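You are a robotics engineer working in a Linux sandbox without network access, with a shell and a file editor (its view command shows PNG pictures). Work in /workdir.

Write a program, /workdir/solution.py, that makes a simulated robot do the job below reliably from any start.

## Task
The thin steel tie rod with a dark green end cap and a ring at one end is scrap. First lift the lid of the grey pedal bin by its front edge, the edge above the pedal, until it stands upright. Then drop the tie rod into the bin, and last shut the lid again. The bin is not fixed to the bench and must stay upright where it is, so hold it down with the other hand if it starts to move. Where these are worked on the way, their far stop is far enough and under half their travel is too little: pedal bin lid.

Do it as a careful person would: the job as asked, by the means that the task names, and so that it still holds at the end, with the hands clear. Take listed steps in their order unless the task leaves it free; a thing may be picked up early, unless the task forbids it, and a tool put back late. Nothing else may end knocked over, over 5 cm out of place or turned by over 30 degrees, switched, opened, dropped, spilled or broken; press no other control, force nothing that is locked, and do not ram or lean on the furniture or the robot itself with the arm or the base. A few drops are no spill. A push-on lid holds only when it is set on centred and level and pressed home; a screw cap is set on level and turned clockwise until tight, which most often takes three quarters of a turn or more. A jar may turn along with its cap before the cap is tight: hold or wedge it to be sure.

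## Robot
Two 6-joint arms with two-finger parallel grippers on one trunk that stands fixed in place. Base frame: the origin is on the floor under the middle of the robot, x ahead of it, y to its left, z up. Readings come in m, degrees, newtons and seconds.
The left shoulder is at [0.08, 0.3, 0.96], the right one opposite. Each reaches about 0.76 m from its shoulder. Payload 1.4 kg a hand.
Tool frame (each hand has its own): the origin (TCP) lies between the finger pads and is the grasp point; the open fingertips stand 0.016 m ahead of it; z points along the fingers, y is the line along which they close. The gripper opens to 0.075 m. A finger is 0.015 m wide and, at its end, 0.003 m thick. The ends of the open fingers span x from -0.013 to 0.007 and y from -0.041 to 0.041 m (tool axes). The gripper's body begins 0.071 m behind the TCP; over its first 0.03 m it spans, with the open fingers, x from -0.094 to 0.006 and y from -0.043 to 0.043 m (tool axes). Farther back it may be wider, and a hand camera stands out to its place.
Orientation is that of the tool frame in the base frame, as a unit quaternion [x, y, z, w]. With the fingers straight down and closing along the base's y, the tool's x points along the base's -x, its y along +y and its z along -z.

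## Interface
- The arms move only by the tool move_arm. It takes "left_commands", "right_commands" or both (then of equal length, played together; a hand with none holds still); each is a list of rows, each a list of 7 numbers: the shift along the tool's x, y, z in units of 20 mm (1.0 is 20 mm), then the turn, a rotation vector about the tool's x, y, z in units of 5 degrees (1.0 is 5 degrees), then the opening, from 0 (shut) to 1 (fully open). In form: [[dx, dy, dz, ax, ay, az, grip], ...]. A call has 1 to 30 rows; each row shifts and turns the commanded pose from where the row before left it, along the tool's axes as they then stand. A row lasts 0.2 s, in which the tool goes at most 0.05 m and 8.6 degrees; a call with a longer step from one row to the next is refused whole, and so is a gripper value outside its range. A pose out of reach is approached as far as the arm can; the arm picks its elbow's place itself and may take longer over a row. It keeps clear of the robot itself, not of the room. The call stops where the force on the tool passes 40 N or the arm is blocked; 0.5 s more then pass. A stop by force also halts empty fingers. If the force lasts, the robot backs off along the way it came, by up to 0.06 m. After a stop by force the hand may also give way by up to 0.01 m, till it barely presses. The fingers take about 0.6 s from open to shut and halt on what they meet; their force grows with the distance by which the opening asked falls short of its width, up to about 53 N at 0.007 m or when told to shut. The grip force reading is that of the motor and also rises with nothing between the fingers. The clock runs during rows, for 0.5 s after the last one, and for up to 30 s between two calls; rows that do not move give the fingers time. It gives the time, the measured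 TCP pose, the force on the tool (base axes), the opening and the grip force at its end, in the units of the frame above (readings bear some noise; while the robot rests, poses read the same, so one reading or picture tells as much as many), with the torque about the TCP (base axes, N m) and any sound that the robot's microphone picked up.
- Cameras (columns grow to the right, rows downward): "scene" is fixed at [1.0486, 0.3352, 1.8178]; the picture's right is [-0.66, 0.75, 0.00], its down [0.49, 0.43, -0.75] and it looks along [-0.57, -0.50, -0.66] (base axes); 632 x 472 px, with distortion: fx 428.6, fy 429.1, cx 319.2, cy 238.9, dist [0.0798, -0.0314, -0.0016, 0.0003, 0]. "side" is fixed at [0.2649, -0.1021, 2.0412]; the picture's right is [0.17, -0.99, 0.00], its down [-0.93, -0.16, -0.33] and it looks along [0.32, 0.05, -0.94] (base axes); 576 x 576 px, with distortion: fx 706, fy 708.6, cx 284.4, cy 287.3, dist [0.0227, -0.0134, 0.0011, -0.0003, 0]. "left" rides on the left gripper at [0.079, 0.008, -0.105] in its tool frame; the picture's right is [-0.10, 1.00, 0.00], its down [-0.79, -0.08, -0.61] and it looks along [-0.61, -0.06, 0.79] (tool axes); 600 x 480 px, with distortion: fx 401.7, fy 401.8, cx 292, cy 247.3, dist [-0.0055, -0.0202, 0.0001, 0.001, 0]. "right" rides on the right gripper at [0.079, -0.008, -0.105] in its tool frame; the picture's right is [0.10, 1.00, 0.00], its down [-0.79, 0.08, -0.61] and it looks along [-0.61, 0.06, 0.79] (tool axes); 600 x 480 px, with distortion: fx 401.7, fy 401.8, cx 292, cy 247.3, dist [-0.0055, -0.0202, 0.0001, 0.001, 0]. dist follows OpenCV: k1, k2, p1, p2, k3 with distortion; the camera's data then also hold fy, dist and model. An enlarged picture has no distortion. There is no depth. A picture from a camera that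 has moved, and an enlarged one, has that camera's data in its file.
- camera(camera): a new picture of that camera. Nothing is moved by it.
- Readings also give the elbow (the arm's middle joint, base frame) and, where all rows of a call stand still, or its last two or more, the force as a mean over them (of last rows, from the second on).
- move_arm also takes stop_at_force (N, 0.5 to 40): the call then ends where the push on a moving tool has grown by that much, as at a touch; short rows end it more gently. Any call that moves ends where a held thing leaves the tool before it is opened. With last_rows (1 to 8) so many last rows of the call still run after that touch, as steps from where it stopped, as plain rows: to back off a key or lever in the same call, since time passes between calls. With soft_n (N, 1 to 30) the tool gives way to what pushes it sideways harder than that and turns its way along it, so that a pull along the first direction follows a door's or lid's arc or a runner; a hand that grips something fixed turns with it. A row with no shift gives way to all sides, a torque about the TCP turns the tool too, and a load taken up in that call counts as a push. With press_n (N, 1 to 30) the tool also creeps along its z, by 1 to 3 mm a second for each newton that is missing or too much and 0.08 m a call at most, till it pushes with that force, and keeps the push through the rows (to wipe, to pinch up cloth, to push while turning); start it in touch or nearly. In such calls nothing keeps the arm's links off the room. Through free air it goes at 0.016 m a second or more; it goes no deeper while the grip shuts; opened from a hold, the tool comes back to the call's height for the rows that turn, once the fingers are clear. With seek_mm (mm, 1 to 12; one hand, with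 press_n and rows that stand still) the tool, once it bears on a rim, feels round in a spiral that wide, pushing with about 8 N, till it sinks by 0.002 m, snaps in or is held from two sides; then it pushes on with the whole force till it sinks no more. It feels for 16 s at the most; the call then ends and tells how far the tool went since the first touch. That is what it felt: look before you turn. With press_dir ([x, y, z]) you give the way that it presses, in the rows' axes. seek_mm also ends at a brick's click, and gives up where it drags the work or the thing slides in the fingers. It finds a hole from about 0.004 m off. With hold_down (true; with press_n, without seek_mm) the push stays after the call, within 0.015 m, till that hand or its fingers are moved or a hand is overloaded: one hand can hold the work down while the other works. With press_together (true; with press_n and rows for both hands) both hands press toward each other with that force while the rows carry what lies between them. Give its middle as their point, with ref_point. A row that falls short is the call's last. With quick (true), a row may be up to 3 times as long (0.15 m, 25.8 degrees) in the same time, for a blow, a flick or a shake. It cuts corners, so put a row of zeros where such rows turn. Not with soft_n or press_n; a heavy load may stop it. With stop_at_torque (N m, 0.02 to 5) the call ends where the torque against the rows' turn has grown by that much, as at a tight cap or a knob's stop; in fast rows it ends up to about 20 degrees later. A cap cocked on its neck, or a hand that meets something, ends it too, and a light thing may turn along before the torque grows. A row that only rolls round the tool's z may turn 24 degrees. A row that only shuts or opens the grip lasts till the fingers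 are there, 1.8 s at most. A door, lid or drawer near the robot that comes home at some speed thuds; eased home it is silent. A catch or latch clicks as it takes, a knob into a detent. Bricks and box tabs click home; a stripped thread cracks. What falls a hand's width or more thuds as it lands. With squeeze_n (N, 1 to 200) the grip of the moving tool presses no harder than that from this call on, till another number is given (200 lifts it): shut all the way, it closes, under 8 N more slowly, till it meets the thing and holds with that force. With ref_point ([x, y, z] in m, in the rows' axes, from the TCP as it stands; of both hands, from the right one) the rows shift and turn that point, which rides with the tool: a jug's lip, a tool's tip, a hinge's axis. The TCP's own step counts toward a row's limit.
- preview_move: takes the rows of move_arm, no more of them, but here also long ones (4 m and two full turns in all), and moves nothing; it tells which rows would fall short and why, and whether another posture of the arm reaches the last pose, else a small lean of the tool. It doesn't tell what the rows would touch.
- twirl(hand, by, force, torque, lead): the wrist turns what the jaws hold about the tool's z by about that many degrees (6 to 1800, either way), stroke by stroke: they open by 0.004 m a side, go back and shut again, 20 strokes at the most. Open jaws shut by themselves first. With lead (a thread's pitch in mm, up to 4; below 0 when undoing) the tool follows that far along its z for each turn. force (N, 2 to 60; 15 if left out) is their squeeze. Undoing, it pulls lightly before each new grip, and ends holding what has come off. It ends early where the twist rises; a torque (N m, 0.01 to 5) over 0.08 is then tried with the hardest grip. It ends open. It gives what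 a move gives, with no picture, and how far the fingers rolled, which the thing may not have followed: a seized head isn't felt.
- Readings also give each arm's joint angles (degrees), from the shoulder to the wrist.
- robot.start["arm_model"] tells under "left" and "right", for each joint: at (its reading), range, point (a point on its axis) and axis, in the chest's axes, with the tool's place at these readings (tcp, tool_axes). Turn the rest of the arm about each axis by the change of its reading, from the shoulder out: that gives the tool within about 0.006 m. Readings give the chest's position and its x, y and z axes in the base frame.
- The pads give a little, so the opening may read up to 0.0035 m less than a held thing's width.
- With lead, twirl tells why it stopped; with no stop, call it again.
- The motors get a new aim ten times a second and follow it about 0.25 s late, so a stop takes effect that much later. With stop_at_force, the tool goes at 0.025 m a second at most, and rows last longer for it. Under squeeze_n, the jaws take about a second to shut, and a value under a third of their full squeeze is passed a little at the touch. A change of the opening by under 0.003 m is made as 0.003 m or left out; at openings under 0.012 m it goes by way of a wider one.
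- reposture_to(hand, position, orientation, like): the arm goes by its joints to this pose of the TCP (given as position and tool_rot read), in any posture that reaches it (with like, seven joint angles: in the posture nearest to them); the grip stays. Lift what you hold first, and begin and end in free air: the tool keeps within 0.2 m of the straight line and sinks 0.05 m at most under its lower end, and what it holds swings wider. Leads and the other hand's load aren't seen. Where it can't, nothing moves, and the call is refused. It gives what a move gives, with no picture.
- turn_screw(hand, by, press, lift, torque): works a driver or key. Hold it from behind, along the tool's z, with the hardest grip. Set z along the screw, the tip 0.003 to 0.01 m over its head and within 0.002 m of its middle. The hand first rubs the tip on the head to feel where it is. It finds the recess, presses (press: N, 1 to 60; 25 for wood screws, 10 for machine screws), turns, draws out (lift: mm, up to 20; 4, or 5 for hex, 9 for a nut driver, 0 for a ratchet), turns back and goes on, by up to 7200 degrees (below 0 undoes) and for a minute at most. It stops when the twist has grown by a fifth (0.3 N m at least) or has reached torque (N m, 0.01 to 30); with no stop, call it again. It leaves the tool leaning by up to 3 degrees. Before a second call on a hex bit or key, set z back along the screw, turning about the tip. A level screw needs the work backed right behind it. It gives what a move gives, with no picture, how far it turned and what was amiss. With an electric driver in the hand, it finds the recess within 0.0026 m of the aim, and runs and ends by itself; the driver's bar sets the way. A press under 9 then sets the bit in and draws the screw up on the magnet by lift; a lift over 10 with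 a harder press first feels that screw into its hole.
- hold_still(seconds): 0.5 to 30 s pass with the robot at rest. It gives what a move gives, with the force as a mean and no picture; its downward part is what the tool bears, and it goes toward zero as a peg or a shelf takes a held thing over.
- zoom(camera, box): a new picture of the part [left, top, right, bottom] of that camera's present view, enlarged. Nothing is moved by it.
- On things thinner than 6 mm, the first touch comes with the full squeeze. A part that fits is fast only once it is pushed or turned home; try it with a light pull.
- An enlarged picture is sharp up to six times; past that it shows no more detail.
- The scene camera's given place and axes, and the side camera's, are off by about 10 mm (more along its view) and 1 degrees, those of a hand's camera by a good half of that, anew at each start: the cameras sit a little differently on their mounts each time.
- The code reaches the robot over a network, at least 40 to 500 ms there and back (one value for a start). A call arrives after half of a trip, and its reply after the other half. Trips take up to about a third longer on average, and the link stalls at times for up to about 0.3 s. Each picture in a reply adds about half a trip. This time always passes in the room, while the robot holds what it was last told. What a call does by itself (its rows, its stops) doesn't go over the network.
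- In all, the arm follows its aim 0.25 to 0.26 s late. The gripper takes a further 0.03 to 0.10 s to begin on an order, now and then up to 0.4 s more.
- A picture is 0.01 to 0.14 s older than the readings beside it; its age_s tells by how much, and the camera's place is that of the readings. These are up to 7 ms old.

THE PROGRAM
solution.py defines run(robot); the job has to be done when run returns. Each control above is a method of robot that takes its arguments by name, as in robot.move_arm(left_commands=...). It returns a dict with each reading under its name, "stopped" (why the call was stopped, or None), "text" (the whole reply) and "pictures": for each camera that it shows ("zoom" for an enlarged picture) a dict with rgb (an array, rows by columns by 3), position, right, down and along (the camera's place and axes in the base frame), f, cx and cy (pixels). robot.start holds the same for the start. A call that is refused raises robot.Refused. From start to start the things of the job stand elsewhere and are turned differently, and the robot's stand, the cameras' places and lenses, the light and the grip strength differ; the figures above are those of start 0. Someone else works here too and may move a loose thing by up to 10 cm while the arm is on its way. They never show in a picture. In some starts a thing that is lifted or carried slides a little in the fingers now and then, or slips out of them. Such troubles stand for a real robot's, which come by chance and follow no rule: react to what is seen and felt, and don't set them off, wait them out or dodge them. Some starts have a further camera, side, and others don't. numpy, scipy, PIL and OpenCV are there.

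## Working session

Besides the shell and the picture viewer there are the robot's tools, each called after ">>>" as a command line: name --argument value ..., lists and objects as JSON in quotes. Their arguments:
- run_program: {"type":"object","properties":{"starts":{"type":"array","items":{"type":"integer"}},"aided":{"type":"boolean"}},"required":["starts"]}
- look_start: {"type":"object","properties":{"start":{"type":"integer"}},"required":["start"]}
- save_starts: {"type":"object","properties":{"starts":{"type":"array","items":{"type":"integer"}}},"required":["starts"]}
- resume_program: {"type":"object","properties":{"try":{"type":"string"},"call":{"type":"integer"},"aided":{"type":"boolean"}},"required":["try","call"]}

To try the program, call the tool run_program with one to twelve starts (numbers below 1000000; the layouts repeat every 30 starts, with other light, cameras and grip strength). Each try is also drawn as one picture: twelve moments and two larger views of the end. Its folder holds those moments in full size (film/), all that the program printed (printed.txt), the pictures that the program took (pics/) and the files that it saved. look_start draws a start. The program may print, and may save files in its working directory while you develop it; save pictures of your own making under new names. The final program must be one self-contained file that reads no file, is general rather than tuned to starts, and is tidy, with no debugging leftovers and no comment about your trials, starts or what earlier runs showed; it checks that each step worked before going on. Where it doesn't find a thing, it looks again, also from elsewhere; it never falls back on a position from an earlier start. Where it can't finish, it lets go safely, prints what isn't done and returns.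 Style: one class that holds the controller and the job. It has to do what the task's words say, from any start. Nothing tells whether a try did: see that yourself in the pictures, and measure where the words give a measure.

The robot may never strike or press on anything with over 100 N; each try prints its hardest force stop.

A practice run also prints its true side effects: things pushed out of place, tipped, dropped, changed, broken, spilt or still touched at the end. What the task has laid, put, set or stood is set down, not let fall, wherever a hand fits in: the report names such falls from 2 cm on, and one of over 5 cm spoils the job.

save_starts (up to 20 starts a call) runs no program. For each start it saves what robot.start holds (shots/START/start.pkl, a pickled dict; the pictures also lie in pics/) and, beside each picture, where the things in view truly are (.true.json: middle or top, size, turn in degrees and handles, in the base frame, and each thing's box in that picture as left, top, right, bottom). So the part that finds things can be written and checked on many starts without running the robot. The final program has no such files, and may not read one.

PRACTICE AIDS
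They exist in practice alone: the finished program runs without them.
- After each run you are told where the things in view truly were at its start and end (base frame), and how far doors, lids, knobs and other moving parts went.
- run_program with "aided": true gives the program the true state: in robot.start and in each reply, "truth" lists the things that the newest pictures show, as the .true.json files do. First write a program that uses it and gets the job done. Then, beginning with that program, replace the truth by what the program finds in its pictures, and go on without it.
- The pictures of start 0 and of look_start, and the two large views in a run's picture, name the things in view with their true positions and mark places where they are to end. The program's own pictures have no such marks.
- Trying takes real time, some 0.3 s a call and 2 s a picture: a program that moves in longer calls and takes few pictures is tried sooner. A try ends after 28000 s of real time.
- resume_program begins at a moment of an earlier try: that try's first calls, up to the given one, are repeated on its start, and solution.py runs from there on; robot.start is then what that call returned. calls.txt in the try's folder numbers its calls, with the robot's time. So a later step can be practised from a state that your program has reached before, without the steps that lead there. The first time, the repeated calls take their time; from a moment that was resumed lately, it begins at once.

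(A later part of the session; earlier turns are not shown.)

```bash
cd /workdir; cat > show.py <<'E'
import pickle, json, glob, numpy as np, sys
for s in range(20):
    st = pickle.load(open(f'shots/{s}/start.pkl','rb'))
    th={}
    for f in glob.glob(f'shots/{s}/pics/*.true.json'):
        for t in json.load(open(f))['things']: th[t['name']]=t
    print(s, list(st['pictures']), 'L',st['left_position'],'R',st['right_position'], 'scene',st['pictures']['scene']['position'])
    for k,t in th.items():
        print('    ',{a:b for a,b in t.items() if a not in('box','moves')})
st = pickle.load(open(f'shots/0/start.pkl','rb'))
for k,v in st.items():
    if k!='pictures': print(k, repr(v))
print({k:v for k,v in st['pictures']['scene'].items() if k!='rgb'})
E
python3 show.py
```

```text
0 ['scene', 'right', 'left', 'side'] L [0.3962, 0.2977, 0.8847] R [0.3064, -0.2972, 0.8843] scene [1.0486 0.3352 1.8178]
     {'name': 'pedal bin lid', 'centre': [0.6, -0.199, 1.113], 'handles': [[0.6, -0.063, 1.101]], 'axis': [1.0, 0.0, 0.0], 'pivot': [0.6, -0.325, 1.099], 'now': -0.0, 'shut_open': [0.0, 94.0]}
     {'name': 'handle tie rod', 'centre': [0.572, 0.043, 0.764], 'size': [0.031, 0.006, 0.146], 'yaw': -90.0, 'tilt': 89, 'foot_top_z': [0.757, 0.77]}
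     {'name': 'pedal bin', 'centre': [0.6, -0.2, 0.922], 'size': [0.25, 0.25, 0.345], 'yaw': -180.0, 'tilt': 0, 'foot_top_z': [0.75, 1.095]}
     {'name': 'tie rod end cap', 'centre': [0.545, 0.043, 0.764], 'axis': [1.0, 0.0, -0.02], 'now': 0.0002, 'shut_open': [0.0, 0.08]}
     {'name': 'pedal', 'centre': [0.6, -0.05, 0.789], 'handles': [[0.6, -0.047, 0.794]], 'axis': [-1.0, 0.0, 0.0], 'pivot': [0.6, -0.295, 0.786], 'now': -0.0, 'shut_open': [0.0, 6.0]}
     {'name': 'wok handle', 'centre': [0.822, 0.33, 0.811], 'size': [0.189, 0.047, 0.061], 'yaw': -74.0, 'tilt': 12, 'foot_top_z': [0.761, 0.861], 'handles': [[0.82, 0.339, 0.826]]}
1 ['scene', 'right', 'left', 'side'] L [0.3986, 0.2975, 0.8852] R [0.3065, -0.2997, 0.8846] scene [ 0.0475 -0.515   1.7717]
     {'name': 'pedal bin lid', 'centre': [0.55, -0.149, 1.113], 'handles': [[0.55, -0.013, 1.101]], 'axis': [1.0, 0.0, 0.0], 'pivot': [0.55, -0.275, 1.099], 'now': -0.0, 'shut_open': [0.0, 94.0]}
     {'name': 'handle tie rod', 'centre': [0.522, 0.093, 0.764], 'size': [0.031, 0.006, 0.146], 'yaw': -90.0, 'tilt': 89, 'foot_top_z': [0.757, 0.77]}
     {'name': 'pedal bin', 'centre': [0.55, -0.15, 0.922], 'size': [0.25, 0.25, 0.345], 'yaw': -180.0, 'tilt': 0, 'foot_top_z': [0.75, 1.095]}
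     {'name': 'tie rod end cap', 'centre': [0.495, 0.093, 0.764], 'axis': [1.0, 0.0, -0.02], 'now': 0.0002, 'shut_open': [0.0, 0.08]}
     {'name': 'pedal', 'centre': [0.55, 0.0, 0.789], 'handles': [[0.55, 0.003, 0.794]], 'axis': [-1.0, 0.0, 0.0], 'pivot': [0.55, -0.245, 0.786], 'now': -0.0, 'shut_open': [0.0, 6.0]}
     {'name': 'wok handle', 'centre': [0.772, 0.38, 0.811], 'size': [0.189, 0.047, 0.061], 'yaw': -74.0, 'tilt': 12, 'foot_top_z': [0.761, 0.861], 'handles': [[0.77, 0.389, 0.826]]}
     {'name': 'eye bolt', 'centre': [0.739, -0.238, 0.77], 'size': [0.031, 0.006, 0.043], 'yaw': -90.0, 'tilt': 90, 'foot_top_z': [0.767, 0.773]}
2 ['scene', 'right', 'left', 'side'] L [0.3996, 0.2975, 0.8847] R [0.3972, -0.2989, 0.8843] scene [ 0.165  -0.4232  1.8777]
     {'name': 'pedal bin lid', 'centre': [0.6, -0.149, 1.113], 'handles': [[0.6, -0.013, 1.101]], 'axis': [1.0, 0.0, 0.0], 'pivot': [0.6, -0.275, 1.099], 'now': -0.0, 'shut_open': [0.0, 94.0]}
     {'name': 'handle tie rod', 'centre': [0.572, 0.093, 0.764], 'size': [0.031, 0.006, 0.146], 'yaw': -90.0, 'tilt': 89, 'foot_top_z': [0.757, 0.77]}
     {'name': 'pedal bin', 'centre': [0.6, -0.15, 0.922], 'size': [0.25, 0.25, 0.345], 'yaw': -180.0, 'tilt': 0, 'foot_top_z': [0.75, 1.095]}
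     {'name': 'tie rod end cap', 'centre': [0.545, 0.093, 0.764], 'axis': [1.0, 0.0, -0.02], 'now': 0.0002, 'shut_open': [0.0, 0.08]}
     {'name': 'pedal', 'centre': [0.6, 0.0, 0.789], 'handles': [[0.6, 0.003, 0.794]], 'axis': [-1.0, 0.0, 0.0], 'pivot': [0.6, -0.245, 0.786], 'now': -0.0, 'shut_open': [0.0, 6.0]}
     {'name': 'eye bolt', 'centre': [0.801, -0.138, 0.77], 'size': [0.031, 0.006, 0.043], 'yaw': -90.0, 'tilt': 90, 'foot_top_z': [0.767, 0.773]}
     {'name': 'wok handle', 'centre': [0.822, 0.38, 0.811], 'size': [0.189, 0.047, 0.061], 'yaw': -74.0, 'tilt': 12, 'foot_top_z': [0.761, 0.861], 'handles': [[0.82, 0.389, 0.826]]}
3 ['scene', 'right', 'left', 'side'] L [0.3967, 0.2971, 0.8851] R [0.3068, -0.2985, 0.8843] scene [ 1.0164 -0.1854  1.9092]
     {'name': 'pedal bin lid', 'centre': [0.6, -0.199, 1.113], 'handles': [[0.6, -0.063, 1.101]], 'axis': [1.0, 0.0, 0.0], 'pivot': [0.6, -0.325, 1.099], 'now': -0.0, 'shut_open': [0.0, 94.0]}
     {'name': 'handle tie rod', 'centre': [0.572, 0.043, 0.764], 'size': [0.031, 0.006, 0.146], 'yaw': -90.0, 'tilt': 89, 'foot_top_z': [0.757, 0.77]}
     {'name': 'pedal bin', 'centre': [0.6, -0.2, 0.922], 'size': [0.25, 0.25, 0.345], 'yaw': -180.0, 'tilt': 0, 'foot_top_z': [0.75, 1.095]}
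     {'name': 'tie rod end cap', 'centre': [0.545, 0.043, 0.764], 'axis': [1.0, 0.0, -0.02], 'now': 0.0002, 'shut_open': [0.0, 0.08]}
     {'name': 'pedal', 'centre': [0.6, -0.05, 0.789], 'handles': [[0.6, -0.047, 0.794]], 'axis': [-1.0, 0.0, 0.0], 'pivot': [0.6, -0.295, 0.786], 'now': -0.0, 'shut_open': [0.0, 6.0]}
     {'name': 'wok handle', 'centre': [0.822, 0.33, 0.811], 'size': [0.189, 0.047, 0.061], 'yaw': -74.0, 'tilt': 12, 'foot_top_z': [0.761, 0.861], 'handles': [[0.82, 0.339, 0.826]]}
4 ['scene', 'right', 'left', 'side'] L [0.3968, 0.298, 0.885] R [0.3035, -0.2983, 0.8843] scene [1.0731 0.1038 1.8156]
     {'name': 'pedal bin lid', 'centre': [0.55, -0.149, 1.113], 'handles': [[0.55, -0.013, 1.101]], 'axis': [1.0, 0.0, 0.0], 'pivot': [0.55, -0.275, 1.099], 'now': -0.0, 'shut_open': [0.0, 94.0]}
     {'name': 'handle tie rod', 'centre': [0.522, 0.093, 0.764], 'size': [0.031, 0.006, 0.146], 'yaw': -90.0, 'tilt': 89, 'foot_top_z': [0.757, 0.77]}
     {'name': 'pedal bin', 'centre': [0.55, -0.15, 0.922], 'size': [0.25, 0.25, 0.345], 'yaw': -180.0, 'tilt': 0, 'foot_top_z': [0.75, 1.095]}
     {'name': 'tie rod end cap', 'centre': [0.495, 0.093, 0.764], 'axis': [1.0, 0.0, -0.02], 'now': 0.0002, 'shut_open': [0.0, 0.08]}
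     {'name': 'pedal', 'centre': [0.55, 0.0, 0.789], 'handles': [[0.55, 0.003, 0.794]], 'axis': [-1.0, 0.0, 0.0], 'pivot': [0.55, -0.245, 0.786], 'now': -0.0, 'shut_open': [0.0, 6.0]}
     {'name': 'wok handle', 'centre': [0.772, 0.38, 0.811], 'size': [0.189, 0.047, 0.061], 'yaw': -74.0, 'tilt': 12, 'foot_top_z': [0.761, 0.861], 'handles': [[0.77, 0.389, 0.826]]}
5 ['scene', 'right', 'left', 'side'] L [0.3982, 0.2972, 0.8851] R [0.3943, -0.2998, 0.8847] scene [ 0.1539 -0.6803  2.1491]
     {'name': 'pedal bin lid', 'centre': [0.6, -0.149, 1.113], 'handles': [[0.6, -0.013, 1.101]], 'axis': [1.0, 0.0, 0.0], 'pivot': [0.6, -0.275, 1.099], 'now': -0.0, 'shut_open': [0.0, 94.0]}
     {'name': 'handle tie rod', 'centre': [0.572, 0.093, 0.764], 'size': [0.031, 0.006, 0.146], 'yaw': -90.0, 'tilt': 89, 'foot_top_z': [0.757, 0.77]}
     {'name': 'pedal bin', 'centre': [0.6, -0.15, 0.922], 'size': [0.25, 0.25, 0.345], 'yaw': -180.0, 'tilt': 0, 'foot_top_z': [0.75, 1.095]}
     {'name': 'tie rod end cap', 'centre': [0.545, 0.093, 0.764], 'axis': [1.0, 0.0, -0.02], 'now': 0.0002, 'shut_open': [0.0, 0.08]}
     {'name': 'pedal', 'centre': [0.6, 0.0, 0.789], 'handles': [[0.6, 0.003, 0.794]], 'axis': [-1.0, 0.0, 0.0], 'pivot': [0.6, -0.245, 0.786], 'now': -0.0, 'shut_open': [0.0, 6.0]}
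     {'name': 'eye bolt', 'centre': [0.801, -0.138, 0.77], 'size': [0.031, 0.006, 0.043], 'yaw': -90.0, 'tilt': 90, 'foot_top_z': [0.767, 0.773]}
     {'name': 'wok handle', 'centre': [0.822, 0.38, 0.811], 'size': [0.189, 0.047, 0.061], 'yaw': -74.0, 'tilt': 12, 'foot_top_z': [0.761, 0.861], 'handles': [[0.82, 0.389, 0.826]]}
6 ['scene', 'right', 'left', 'side'] L [0.3994, 0.2971, 0.8857] R [0.3072, -0.2982, 0.8844] scene [ 0.1424 -0.4651  1.8662]
     {'name': 'pedal bin lid', 'centre': [0.6, -0.199, 1.113], 'handles': [[0.6, -0.063, 1.101]], 'axis': [1.0, 0.0, 0.0], 'pivot': [0.6, -0.325, 1.099], 'now': -0.0, 'shut_open': [0.0, 94.0]}
     {'name': 'handle tie rod', 'centre': [0.572, 0.043, 0.764], 'size': [0.031, 0.006, 0.146], 'yaw': -90.0, 'tilt': 89, 'foot_top_z': [0.757, 0.77]}
     {'name': 'pedal bin', 'centre': [0.6, -0.2, 0.922], 'size': [0.25, 0.25, 0.345], 'yaw': -180.0, 'tilt': 0, 'foot_top_z': [0.75, 1.095]}
     {'name': 'tie rod end cap', 'centre': [0.545, 0.043, 0.764], 'axis': [1.0, 0.0, -0.02], 'now': 0.0002, 'shut_open': [0.0, 0.08]}
     {'name': 'pedal', 'centre': [0.6, -0.05, 0.789], 'handles': [[0.6, -0.047, 0.794]], 'axis': [-1.0, 0.0, 0.0], 'pivot': [0.6, -0.295, 0.786], 'now': -0.0, 'shut_open': [0.0, 6.0]}
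     {'name': 'wok handle', 'centre': [0.822, 0.33, 0.811], 'size': [0.189, 0.047, 0.061], 'yaw': -74.0, 'tilt': 12, 'foot_top_z': [0.761, 0.861], 'handles': [[0.82, 0.339, 0.826]]}
7 ['scene', 'right', 'left', 'side'] L [0.3991, 0.2975, 0.8852] R [0.306, -0.299, 0.8842] scene [0.8637 0.436  1.8394]
     {'name': 'pedal bin lid', 'centre': [0.55, -0.149, 1.113], 'handles': [[0.55, -0.013, 1.101]], 'axis': [1.0, 0.0, 0.0], 'pivot': [0.55, -0.275, 1.099], 'now': -0.0, 'shut_open': [0.0, 94.0]}
     {'name': 'handle tie rod', 'centre': [0.522, 0.093, 0.764], 'size': [0.031, 0.006, 0.146], 'yaw': -90.0, 'tilt': 89, 'foot_top_z': [0.757, 0.77]}
     {'name': 'pedal bin', 'centre': [0.55, -0.15, 0.922], 'size': [0.25, 0.25, 0.345], 'yaw': -180.0, 'tilt': 0, 'foot_top_z': [0.75, 1.095]}
     {'name': 'tie rod end cap', 'centre': [0.495, 0.093, 0.764], 'axis': [1.0, 0.0, -0.02], 'now': 0.0002, 'shut_open': [0.0, 0.08]}
     {'name': 'pedal', 'centre': [0.55, 0.0, 0.789], 'handles': [[0.55, 0.003, 0.794]], 'axis': [-1.0, 0.0, 0.0], 'pivot': [0.55, -0.245, 0.786], 'now': -0.0, 'shut_open': [0.0, 6.0]}
     {'name': 'wok handle', 'centre': [0.772, 0.38, 0.811], 'size': [0.189, 0.047, 0.061], 'yaw': -74.0, 'tilt': 12, 'foot_top_z': [0.761, 0.861], 'handles': [[0.77, 0.389, 0.826]]}
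     {'name': 'eye bolt', 'centre': [0.739, -0.238, 0.77], 'size': [0.031, 0.006, 0.043], 'yaw': -90.0, 'tilt': 90, 'foot_top_z': [0.767, 0.773]}
8 ['scene', 'right', 'left', 'side'] L [0.3942, 0.2977, 0.891] R [0.3973, -0.299, 0.8844] scene [ 1.2025 -0.1867  2.1898]
     {'name': 'pedal bin lid', 'centre': [0.6, -0.149, 1.113], 'handles': [[0.6, -0.013, 1.101]], 'axis': [1.0, 0.0, 0.0], 'pivot': [0.6, -0.275, 1.099], 'now': -0.0, 'shut_open': [0.0, 94.0]}
     {'name': 'handle tie rod', 'centre': [0.572, 0.093, 0.764], 'size': [0.031, 0.006, 0.146], 'yaw': -90.0, 'tilt': 89, 'foot_top_z': [0.757, 0.77]}
     {'name': 'pedal bin', 'centre': [0.6, -0.15, 0.922], 'size': [0.25, 0.25, 0.345], 'yaw': -180.0, 'tilt': 0, 'foot_top_z': [0.75, 1.095]}
     {'name': 'tie rod end cap', 'centre': [0.545, 0.093, 0.764], 'axis': [1.0, 0.0, -0.02], 'now': 0.0002, 'shut_open': [0.0, 0.08]}
     {'name': 'pedal', 'centre': [0.6, 0.0, 0.789], 'handles': [[0.6, 0.003, 0.794]], 'axis': [-1.0, 0.0, 0.0], 'pivot': [0.6, -0.245, 0.786], 'now': -0.0, 'shut_open': [0.0, 6.0]}
     {'name': 'eye bolt', 'centre': [0.78, -0.155, 0.791], 'size': [0.031, 0.006, 0.043], 'yaw': -90.0, 'tilt': 90, 'foot_top_z': [0.788, 0.794]}
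     {'name': 'wok handle', 'centre': [0.822, 0.38, 0.811], 'size': [0.189, 0.047, 0.061], 'yaw': -74.0, 'tilt': 12, 'foot_top_z': [0.761, 0.861], 'handles': [[0.82, 0.389, 0.826]]}
9 ['scene', 'right', 'left', 'side'] L [0.4004, 0.2976, 0.8926] R [0.3081, -0.2993, 0.8847] scene [ 0.1333 -0.6001  1.7501]
     {'name': 'pedal bin lid', 'centre': [0.6, -0.199, 1.113], 'handles': [[0.6, -0.063, 1.101]], 'axis': [1.0, 0.0, 0.0], 'pivot': [0.6, -0.325, 1.099], 'now': -0.0, 'shut_open': [0.0, 94.0]}
     {'name': 'handle tie rod', 'centre': [0.572, 0.043, 0.764], 'size': [0.031, 0.006, 0.146], 'yaw': -90.0, 'tilt': 89, 'foot_top_z': [0.757, 0.77]}
     {'name': 'pedal bin', 'centre': [0.6, -0.2, 0.922], 'size': [0.25, 0.25, 0.345], 'yaw': -180.0, 'tilt': 0, 'foot_top_z': [0.75, 1.095]}
     {'name': 'tie rod end cap', 'centre': [0.545, 0.043, 0.764], 'axis': [1.0, 0.0, -0.02], 'now': 0.0002, 'shut_open': [0.0, 0.08]}
     {'name': 'pedal', 'centre': [0.6, -0.05, 0.789], 'handles': [[0.6, -0.047, 0.794]], 'axis': [-1.0, 0.0, 0.0], 'pivot': [0.6, -0.295, 0.786], 'now': -0.0, 'shut_open': [0.0, 6.0]}
     {'name': 'wok handle', 'centre': [0.822, 0.33, 0.811], 'size': [0.189, 0.047, 0.061], 'yaw': -74.0, 'tilt': 12, 'foot_top_z': [0.761, 0.861], 'handles': [[0.82, 0.339, 0.826]]}
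     {'name': 'nut', 'centre': [0.828, 0.245, 0.815], 'size': [0.008, 0.007, 0.003], 'yaw': 16.0, 'tilt': 62, 'foot_top_z': [0.811, 0.819]}
10 ['scene', 'right', 'left', 'side'] L [0.3972, 0.2998, 0.8854] R [0.3069, -0.2993, 0.8845] scene [ 0.1177 -0.5235  1.8076]
     {'name': 'pedal bin lid', 'centre': [0.55, -0.149, 1.113], 'handles': [[0.55, -0.013, 1.101]], 'axis': [1.0, 0.0, 0.0], 'pivot': [0.55, -0.275, 1.099], 'now': -0.0, 'shut_open': [0.0, 94.0]}
     {'name': 'handle tie rod', 'centre': [0.522, 0.093, 0.764], 'size': [0.031, 0.006, 0.146], 'yaw': -90.0, 'tilt': 89, 'foot_top_z': [0.757, 0.77]}
     {'name': 'pedal bin', 'centre': [0.55, -0.15, 0.922], 'size': [0.25, 0.25, 0.345], 'yaw': -180.0, 'tilt': 0, 'foot_top_z': [0.75, 1.095]}
     {'name': 'tie rod end cap', 'centre': [0.495, 0.093, 0.764], 'axis': [1.0, 0.0, -0.02], 'now': 0.0002, 'shut_open': [0.0, 0.08]}
     {'name': 'pedal', 'centre': [0.55, 0.0, 0.789], 'handles': [[0.55, 0.003, 0.794]], 'axis': [-1.0, 0.0, 0.0], 'pivot': [0.55, -0.245, 0.786], 'now': -0.0, 'shut_open': [0.0, 6.0]}
     {'name': 'wok handle', 'centre': [0.772, 0.38, 0.811], 'size': [0.189, 0.047, 0.061], 'yaw': -74.0, 'tilt': 12, 'foot_top_z': [0.761, 0.861], 'handles': [[0.77, 0.389, 0.826]]}
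     {'name': 'eye bolt', 'centre': [0.739, -0.238, 0.77], 'size': [0.031, 0.006, 0.043], 'yaw': -90.0, 'tilt': 90, 'foot_top_z': [0.767, 0.773]}
11 ['scene', 'right', 'left', 'side'] L [0.3987, 0.2977, 0.8855] R [0.3955, -0.2969, 0.8844] scene [ 0.9728 -0.3048  1.8751]
     {'name': 'pedal bin lid', 'centre': [0.6, -0.149, 1.113], 'handles': [[0.6, -0.013, 1.101]], 'axis': [1.0, 0.0, 0.0], 'pivot': [0.6, -0.275, 1.099], 'now': -0.0, 'shut_open': [0.0, 94.0]}
     {'name': 'handle tie rod', 'centre': [0.572, 0.093, 0.764], 'size': [0.031, 0.006, 0.146], 'yaw': -90.0, 'tilt': 89, 'foot_top_z': [0.757, 0.77]}
     {'name': 'pedal bin', 'centre': [0.6, -0.15, 0.922], 'size': [0.25, 0.25, 0.345], 'yaw': -180.0, 'tilt': 0, 'foot_top_z': [0.75, 1.095]}
     {'name': 'tie rod end cap', 'centre': [0.545, 0.093, 0.764], 'axis': [1.0, 0.0, -0.02], 'now': 0.0002, 'shut_open': [0.0, 0.08]}
     {'name': 'pedal', 'centre': [0.6, 0.0, 0.789], 'handles': [[0.6, 0.003, 0.794]], 'axis': [-1.0, 0.0, 0.0], 'pivot': [0.6, -0.245, 0.786], 'now': -0.0, 'shut_open': [0.0, 6.0]}
     {'name': 'eye bolt', 'centre': [0.801, -0.138, 0.77], 'size': [0.031, 0.006, 0.043], 'yaw': -90.0, 'tilt': 90, 'foot_top_z': [0.767, 0.773]}
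     {'name': 'wok handle', 'centre': [0.822, 0.38, 0.811], 'size': [0.189, 0.047, 0.061], 'yaw': -74.0, 'tilt': 12, 'foot_top_z': [0.761, 0.861], 'handles': [[0.82, 0.389, 0.826]]}
12 ['scene', 'right', 'left', 'side'] L [0.3998, 0.3019, 0.8851] R [0.3068, -0.2996, 0.8843] scene [0.9792 0.6196 1.6286]
     {'name': 'pedal bin lid', 'centre': [0.6, -0.199, 1.113], 'handles': [[0.6, -0.063, 1.101]], 'axis': [1.0, 0.0, 0.0], 'pivot': [0.6, -0.325, 1.099], 'now': -0.0, 'shut_open': [0.0, 94.0]}
     {'name': 'handle tie rod', 'centre': [0.572, 0.043, 0.764], 'size': [0.031, 0.006, 0.146], 'yaw': -90.0, 'tilt': 89, 'foot_top_z': [0.757, 0.77]}
     {'name': 'pedal bin', 'centre': [0.6, -0.2, 0.922], 'size': [0.25, 0.25, 0.345], 'yaw': -180.0, 'tilt': 0, 'foot_top_z': [0.75, 1.095]}
     {'name': 'tie rod end cap', 'centre': [0.545, 0.043, 0.764], 'axis': [1.0, 0.0, -0.02], 'now': 0.0002, 'shut_open': [0.0, 0.08]}
     {'name': 'pedal', 'centre': [0.6, -0.05, 0.789], 'handles': [[0.6, -0.047, 0.794]], 'axis': [-1.0, 0.0, 0.0], 'pivot': [0.6, -0.295, 0.786], 'now': -0.0, 'shut_open': [0.0, 6.0]}
     {'name': 'wok handle', 'centre': [0.822, 0.33, 0.811], 'size': [0.189, 0.047, 0.061], 'yaw': -74.0, 'tilt': 12, 'foot_top_z': [0.761, 0.861], 'handles': [[0.82, 0.339, 0.826]]}
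13 ['scene', 'right', 'left', 'side'] L [0.3981, 0.2985, 0.8855] R [0.3065, -0.2987, 0.8844] scene [0.8743 0.4577 1.8185]
     {'name': 'pedal bin lid', 'centre': [0.55, -0.149, 1.113], 'handles': [[0.55, -0.013, 1.101]], 'axis': [1.0, 0.0, 0.0], 'pivot': [0.55, -0.275, 1.099], 'now': -0.0, 'shut_open': [0.0, 94.0]}
     {'name': 'handle tie rod', 'centre': [0.522, 0.093, 0.764], 'size': [0.031, 0.006, 0.146], 'yaw': -90.0, 'tilt': 89, 'foot_top_z': [0.757, 0.77]}
     {'name': 'pedal bin', 'centre': [0.55, -0.15, 0.922], 'size': [0.25, 0.25, 0.345], 'yaw': -180.0, 'tilt': 0, 'foot_top_z': [0.75, 1.095]}
     {'name': 'tie rod end cap', 'centre': [0.495, 0.093, 0.764], 'axis': [1.0, 0.0, -0.02], 'now': 0.0002, 'shut_open': [0.0, 0.08]}
     {'name': 'pedal', 'centre': [0.55, 0.0, 0.789], 'handles': [[0.55, 0.003, 0.794]], 'axis': [-1.0, 0.0, 0.0], 'pivot': [0.55, -0.245, 0.786], 'now': -0.0, 'shut_open': [0.0, 6.0]}
     {'name': 'wok handle', 'centre': [0.772, 0.38, 0.811], 'size': [0.189, 0.047, 0.061], 'yaw': -74.0, 'tilt': 12, 'foot_top_z': [0.761, 0.861], 'handles': [[0.77, 0.389, 0.826]]}
     {'name': 'eye bolt', 'centre': [0.739, -0.238, 0.77], 'size': [0.031, 0.006, 0.043], 'yaw': -90.0, 'tilt': 90, 'foot_top_z': [0.767, 0.773]}
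14 ['scene', 'right', 'left', 'side'] L [0.3981, 0.2975, 0.8854] R [0.3976, -0.2985, 0.8844] scene [ 1.1835 -0.2464  1.7074]
     {'name': 'pedal bin lid', 'centre': [0.6, -0.149, 1.113], 'handles': [[0.6, -0.013, 1.101]], 'axis': [1.0, 0.0, 0.0], 'pivot': [0.6, -0.275, 1.099], 'now': -0.0, 'shut_open': [0.0, 94.0]}
     {'name': 'handle tie rod', 'centre': [0.572, 0.093, 0.764], 'size': [0.031, 0.006, 0.146], 'yaw': -90.0, 'tilt': 89, 'foot_top_z': [0.757, 0.77]}
     {'name': 'pedal bin', 'centre': [0.6, -0.15, 0.922], 'size': [0.25, 0.25, 0.345], 'yaw': -180.0, 'tilt': 0, 'foot_top_z': [0.75, 1.095]}
     {'name': 'tie rod end cap', 'centre': [0.545, 0.093, 0.764], 'axis': [1.0, 0.0, -0.02], 'now': 0.0002, 'shut_open': [0.0, 0.08]}
     {'name': 'pedal', 'centre': [0.6, 0.0, 0.789], 'handles': [[0.6, 0.003, 0.794]], 'axis': [-1.0, 0.0, 0.0], 'pivot': [0.6, -0.245, 0.786], 'now': -0.0, 'shut_open': [0.0, 6.0]}
     {'name': 'wok handle', 'centre': [0.822, 0.38, 0.811], 'size': [0.189, 0.047, 0.061], 'yaw': -74.0, 'tilt': 12, 'foot_top_z': [0.761, 0.861], 'handles': [[0.82, 0.389, 0.826]]}
15 ['scene', 'right', 'left', 'side'] L [0.397, 0.2975, 0.8856] R [0.3073, -0.2984, 0.8846] scene [ 0.1784 -0.6422  1.7231]
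     {'name': 'pedal bin lid', 'centre': [0.55, -0.149, 1.113], 'handles': [[0.55, -0.013, 1.101]], 'axis': [1.0, 0.0, 0.0], 'pivot': [0.55, -0.275, 1.099], 'now': -0.0, 'shut_open': [0.0, 94.0]}
     {'name': 'handle tie rod', 'centre': [0.522, 0.093, 0.764], 'size': [0.031, 0.006, 0.146], 'yaw': -90.0, 'tilt': 89, 'foot_top_z': [0.757, 0.77]}
     {'name': 'pedal bin', 'centre': [0.55, -0.15, 0.922], 'size': [0.25, 0.25, 0.345], 'yaw': -180.0, 'tilt': 0, 'foot_top_z': [0.75, 1.095]}
     {'name': 'tie rod end cap', 'centre': [0.495, 0.093, 0.764], 'axis': [1.0, 0.0, -0.02], 'now': 0.0002, 'shut_open': [0.0, 0.08]}
     {'name': 'pedal', 'centre': [0.55, 0.0, 0.789], 'handles': [[0.55, 0.003, 0.794]], 'axis': [-1.0, 0.0, 0.0], 'pivot': [0.55, -0.245, 0.786], 'now': -0.0, 'shut_open': [0.0, 6.0]}
     {'name': 'wok handle', 'centre': [0.772, 0.38, 0.811], 'size': [0.189, 0.047, 0.061], 'yaw': -74.0, 'tilt': 12, 'foot_top_z': [0.761, 0.861], 'handles': [[0.77, 0.389, 0.826]]}
     {'name': 'eye bolt', 'centre': [0.739, -0.238, 0.77], 'size': [0.031, 0.006, 0.043], 'yaw': -90.0, 'tilt': 90, 'foot_top_z': [0.767, 0.773]}
16 ['scene', 'right', 'left', 'side'] L [0.3967, 0.2986, 0.8851] R [0.3974, -0.3002, 0.8842] scene [1.2017 0.062  1.7367]
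     {'name': 'pedal bin lid', 'centre': [0.6, -0.149, 1.113], 'handles': [[0.6, -0.013, 1.101]], 'axis': [1.0, 0.0, 0.0], 'pivot': [0.6, -0.275, 1.099], 'now': -0.0, 'shut_open': [0.0, 94.0]}
     {'name': 'handle tie rod', 'centre': [0.572, 0.093, 0.764], 'size': [0.031, 0.006, 0.146], 'yaw': -90.0, 'tilt': 89, 'foot_top_z': [0.757, 0.77]}
     {'name': 'pedal bin', 'centre': [0.6, -0.15, 0.922], 'size': [0.25, 0.25, 0.345], 'yaw': -180.0, 'tilt': 0, 'foot_top_z': [0.75, 1.095]}
     {'name': 'tie rod end cap', 'centre': [0.545, 0.093, 0.764], 'axis': [1.0, 0.0, -0.02], 'now': 0.0002, 'shut_open': [0.0, 0.08]}
     {'name': 'pedal', 'centre': [0.6, 0.0, 0.789], 'handles': [[0.6, 0.003, 0.794]], 'axis': [-1.0, 0.0, 0.0], 'pivot': [0.6, -0.245, 0.786], 'now': -0.0, 'shut_open': [0.0, 6.0]}
     {'name': 'eye bolt', 'centre': [0.801, -0.138, 0.77], 'size': [0.031, 0.006, 0.043], 'yaw': -90.0, 'tilt': 90, 'foot_top_z': [0.767, 0.773]}
17 ['scene', 'right', 'left', 'side'] L [0.3974, 0.3, 0.8851] R [0.3977, -0.2988, 0.8843] scene [0.6538 0.7479 1.6393]
     {'name': 'pedal bin lid', 'centre': [0.6, -0.149, 1.113], 'handles': [[0.6, -0.013, 1.101]], 'axis': [1.0, 0.0, 0.0], 'pivot': [0.6, -0.275, 1.099], 'now': -0.0, 'shut_open': [0.0, 94.0]}
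     {'name': 'handle tie rod', 'centre': [0.572, 0.093, 0.764], 'size': [0.031, 0.006, 0.146], 'yaw': -90.0, 'tilt': 89, 'foot_top_z': [0.757, 0.77]}
     {'name': 'pedal bin', 'centre': [0.6, -0.15, 0.922], 'size': [0.25, 0.25, 0.345], 'yaw': -180.0, 'tilt': 0, 'foot_top_z': [0.75, 1.095]}
     {'name': 'tie rod end cap', 'centre': [0.545, 0.093, 0.764], 'axis': [1.0, 0.0, -0.02], 'now': 0.0002, 'shut_open': [0.0, 0.08]}
     {'name': 'pedal', 'centre': [0.6, 0.0, 0.789], 'handles': [[0.6, 0.003, 0.794]], 'axis': [-1.0, 0.0, 0.0], 'pivot': [0.6, -0.245, 0.786], 'now': -0.0, 'shut_open': [0.0, 6.0]}
     {'name': 'eye bolt', 'centre': [0.801, -0.138, 0.77], 'size': [0.031, 0.006, 0.043], 'yaw': -90.0, 'tilt': 90, 'foot_top_z': [0.767, 0.773]}
     {'name': 'wok handle', 'centre': [0.822, 0.38, 0.811], 'size': [0.189, 0.047, 0.061], 'yaw': -74.0, 'tilt': 12, 'foot_top_z': [0.761, 0.861], 'handles': [[0.82, 0.389, 0.826]]}
18 ['scene', 'right', 'left', 'side'] L [0.3979, 0.2974, 0.8837] R [0.3967, -0.2984, 0.8841] scene [ 0.2034 -0.489   1.8525]
     {'name': 'pedal bin lid', 'centre': [0.6, -0.149, 1.113], 'handles': [[0.6, -0.013, 1.101]], 'axis': [1.0, 0.0, 0.0], 'pivot': [0.6, -0.275, 1.099], 'now': -0.0, 'shut_open': [0.0, 94.0]}
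     {'name': 'handle tie rod', 'centre': [0.572, 0.093, 0.764], 'size': [0.031, 0.006, 0.146], 'yaw': -90.0, 'tilt': 89, 'foot_top_z': [0.757, 0.77]}
     {'name': 'pedal bin', 'centre': [0.6, -0.15, 0.922], 'size': [0.25, 0.25, 0.345], 'yaw': -180.0, 'tilt': 0, 'foot_top_z': [0.75, 1.095]}
     {'name': 'tie rod end cap', 'centre': [0.545, 0.093, 0.764], 'axis': [1.0, 0.0, -0.02], 'now': 0.0002, 'shut_open': [0.0, 0.08]}
     {'name': 'pedal', 'centre': [0.6, 0.0, 0.789], 'handles': [[0.6, 0.003, 0.794]], 'axis': [-1.0, 0.0, 0.0], 'pivot': [0.6, -0.245, 0.786], 'now': -0.0, 'shut_open': [0.0, 6.0]}
     {'name': 'eye bolt', 'centre': [0.807, -0.205, 0.77], 'size': [0.031, 0.006, 0.043], 'yaw': -90.0, 'tilt': 90, 'foot_top_z': [0.767, 0.773]}
     {'name': 'wok handle', 'centre': [0.822, 0.38, 0.811], 'size': [0.189, 0.047, 0.061], 'yaw': -74.0, 'tilt': 12, 'foot_top_z': [0.761, 0.861], 'handles': [[0.82, 0.389, 0.826]]}
19 ['scene', 'right', 'left', 'side'] L [0.3966, 0.2978, 0.8844] R [0.397, -0.3001, 0.8841] scene [ 0.1939 -0.4172  1.895 ]
     {'name': 'pedal bin lid', 'centre': [0.6, -0.149, 1.113], 'handles': [[0.6, -0.013, 1.101]], 'axis': [1.0, 0.0, 0.0], 'pivot': [0.6, -0.275, 1.099], 'now': -0.0, 'shut_open': [0.0, 94.0]}
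     {'name': 'handle tie rod', 'centre': [0.572, 0.093, 0.764], 'size': [0.031, 0.006, 0.146], 'yaw': -90.0, 'tilt': 89, 'foot_top_z': [0.757, 0.77]}
     {'name': 'pedal bin', 'centre': [0.6, -0.15, 0.922], 'size': [0.25, 0.25, 0.345], 'yaw': -180.0, 'tilt': 0, 'foot_top_z': [0.75, 1.095]}
     {'name': 'tie rod end cap', 'centre': [0.545, 0.093, 0.764], 'axis': [1.0, 0.0, -0.02], 'now': 0.0002, 'shut_open': [0.0, 0.08]}
     {'name': 'pedal', 'centre': [0.6, 0.0, 0.789], 'handles': [[0.6, 0.003, 0.794]], 'axis': [-1.0, 0.0, 0.0], 'pivot': [0.6, -0.245, 0.786], 'now': -0.0, 'shut_open': [0.0, 6.0]}
     {'name': 'eye bolt', 'centre': [0.789, -0.238, 0.77], 'size': [0.031, 0.006, 0.043], 'yaw': -90.0, 'tilt': 90, 'foot_top_z': [0.767, 0.773]}
     {'name': 'wok handle', 'centre': [0.822, 0.38, 0.811], 'size': [0.189, 0.047, 0.061], 'yaw': -74.0, 'tilt': 12, 'foot_top_z': [0.761, 0.861], 'handles': [[0.82, 0.389, 0.826]]}
stopped None
text 'clock: 0.0\nleft_position: [0.3962, 0.2977, 0.8847]\nleft_tool_rot: [0.004, 1.0, -0.003, -0.001]\nleft_force: [-0.8, 0.0, 0.0]\nleft_ft_torque: [0.0, 0.0, 0.01]\nleft_grip_width: 0.0749\nleft_gripper_force: 0.1\nleft_joint angles: [0.3, 26.7, 0.0, 93.4, 60.0, 89.6, -0.3]\nleft_elbow: [0.1991, 0.2991, 1.196]\nright_position: [0.3064, -0.2972, 0.8843]\nright_tool_rot: [-0.005, 1.0, 0.005, 0.002]\nright_force: [0.7, -1.7, 0.4]\nright_ft_torque: [0.0, 0.02, 0.02]\nright_grip_width: 0.0749\nright_gripper_force: 0.1\nright_joint angles: [0.3, 8.0, 0.0, 118.3, 53.5, 89.4, -0.3]\nright_elbow: [0.1171, -0.3, 1.221]\nchest position: [-0.0001, -0.0, 0.9601]\nchest axes: [[1.0, 0.0, 0.0], [0.0, 1.0, 0.0], [0.0, 0.0, 1.0]]'
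clock 0.0
left_position [0.3962, 0.2977, 0.8847]
left_tool_rot [0.004, 1.0, -0.003, -0.001]
left_force [-0.8, 0.0, 0.0]
left_ft_torque [0.0, 0.0, 0.01]
left_grip_width 0.0749
left_gripper_force 0.1
left_joint angles [0.3, 26.7, 0.0, 93.4, 60.0, 89.6, -0.3]
left_elbow [0.1991, 0.2991, 1.196]
right_position [0.3064, -0.2972, 0.8843]
right_tool_rot [-0.005, 1.0, 0.005, 0.002]
right_force [0.7, -1.7, 0.4]
right_ft_torque [0.0, 0.02, 0.02]
right_grip_width 0.0749
right_gripper_force 0.1
right_joint angles [0.3, 8.0, 0.0, 118.3, 53.5, 89.4, -0.3]
right_elbow [0.1171, -0.3, 1.221]
chest position [-0.0001, -0.0, 0.9601]
chest axes [[1.0, 0.0, 0.0], [0.0, 1.0, 0.0], [0.0, 0.0, 1.0]]
arm_model {'left': {'at': [0.26, 26.71, 0.0, 93.37, 60.02, 89.61, -0.28], 'range': [[-148.0, 173.0], [-88.0, 118.0], [0.0, 0.0], [2.0, 175.0], [-88.0, 88.0], [2.0, 178.0], [-118.0, 118.0]], 'point': [[0.06, 0.3, -0.0409], [0.08, 0.2999, 0.0], [0.08, 0.2999, 0.0], [0.1986, 0.2993, 0.2358], [0.4407, 0.2982, 0.165], [0.4801, 0.2981, 0.0909], [0.4405, 0.298, 0.0557]], 'axis': [[0.0, 0.0, -1.0], [0.0046, 1.0, 0.0], [0.0, 0.0, 0.0], [0.0046, 1.0, 0.0], [0.0046, 1.0, 0.0], [1.0, -0.0046, -0.0018], [0.0018, 0.0068, 1.0]], 'slides': [False, False, False, False, False, False, False], 'tcp': [0.3963, 0.2975, -0.0753], 'tool_axes': [[-1.0, 0.0095, 0.0017], [0.0095, 0.9999, -0.0068], [-0.0018, -0.0068, -1.0]]}, 'right': {'at': [0.3, 7.98, 0.0, 118.33, 53.51, 89.41, -0.31], 'range': [[-148.0, 173.0], [-88.0, 118.0], [0.0, 0.0], [2.0, 175.0], [-88.0, 88.0], [2.0, 178.0], [-118.0, 118.0]], 'point': [[0.06, -0.3, -0.0409], [0.08, -0.2999, 0.0], [0.08, -0.2999, 0.0], [0.1167, -0.2997, 0.2614], [0.3496, -0.2985, 0.1647], [0.3894, -0.2983, 0.0908], [0.35, -0.2981, 0.0554]], 'axis': [[0.0, 0.0, 1.0], [-0.0052, 1.0, 0.0],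 [0.0, 0.0, 0.0], [-0.0052, 1.0, 0.0], [-0.0052, 1.0, 0.0], [-1.0, -0.0052, -0.0032], [0.0031, 0.0103, -0.9999]], 'slides': [False, False, False, False, False, False, False], 'tcp': [0.3064, -0.2972, -0.0757], 'tool_axes': [[-0.9999, -0.0106, -0.0032], [-0.0107, 0.9999, 0.0102], [0.0031, 0.0103, -0.9999]]}}
{'position': array([1.0486, 0.3352, 1.8178]), 'right': array([-0.659 ,  0.7521,  0.    ]), 'down': array([ 0.4943,  0.4332, -0.7537]), 'along': array([-0.5668, -0.4967, -0.6573]), 'f': 428.6, 'cx': 319.2, 'cy': 238.9, 'fy': 429.1, 'dist': array([ 0.0798, -0.0314, -0.0016,  0.0003,  0.    ]), 'model': 'radial', 'age_s': 0.079}
```

```bash
cd /workdir; cat > mont.py <<'E'
import sys, cv2, numpy as np
def mont(files, out, cols, w=None, labels=None):
    ims=[]
    for i,f in enumerate(files):
        im=cv2.imread(f) if isinstance(f,str) else f
        if w: im=cv2.resize(im,(w,int(im.shape[0]*w/im.shape[1])),interpolation=cv2.INTER_AREA if w<im.shape[1] else cv2.INTER_CUBIC)
        im=im.copy()
        if labels: cv2.putText(im,str(labels[i]),(3,14),0,0.5,(0,255,255),1)
        ims.append(im)
    H=max(i.shape[0] for i in ims); W=max(i.shape[1] for i in ims)
    rows=(len(ims)+cols-1)//cols
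    M=np.zeros((rows*H,cols*W,3),np.uint8)
    for k,im in enumerate(ims):
        M[(k//cols)*H:(k//cols)*H+im.shape[0],(k%cols)*W:(k%cols)*W+im.shape[1]]=im
    cv2.imwrite(out,M)
if __name__=='__main__':
    mont(sys.argv[4:],sys.argv[1],int(sys.argv[2]),int(sys.argv[3]) or None,[f.split('/')[-1][:-4] for f in sys.argv[4:]])
E
python3 -c "
from mont import mont
mont([f'shots/{s}/pics/000_scene.png' for s in range(20)],'pics/m_scene.png',5,380,list(range(20)))
mont([f'shots/{s}/pics/000_side.png' for s in range(20)],'pics/m_side.png',5,340,list(range(20)))
"
```

```text
(no output)
```

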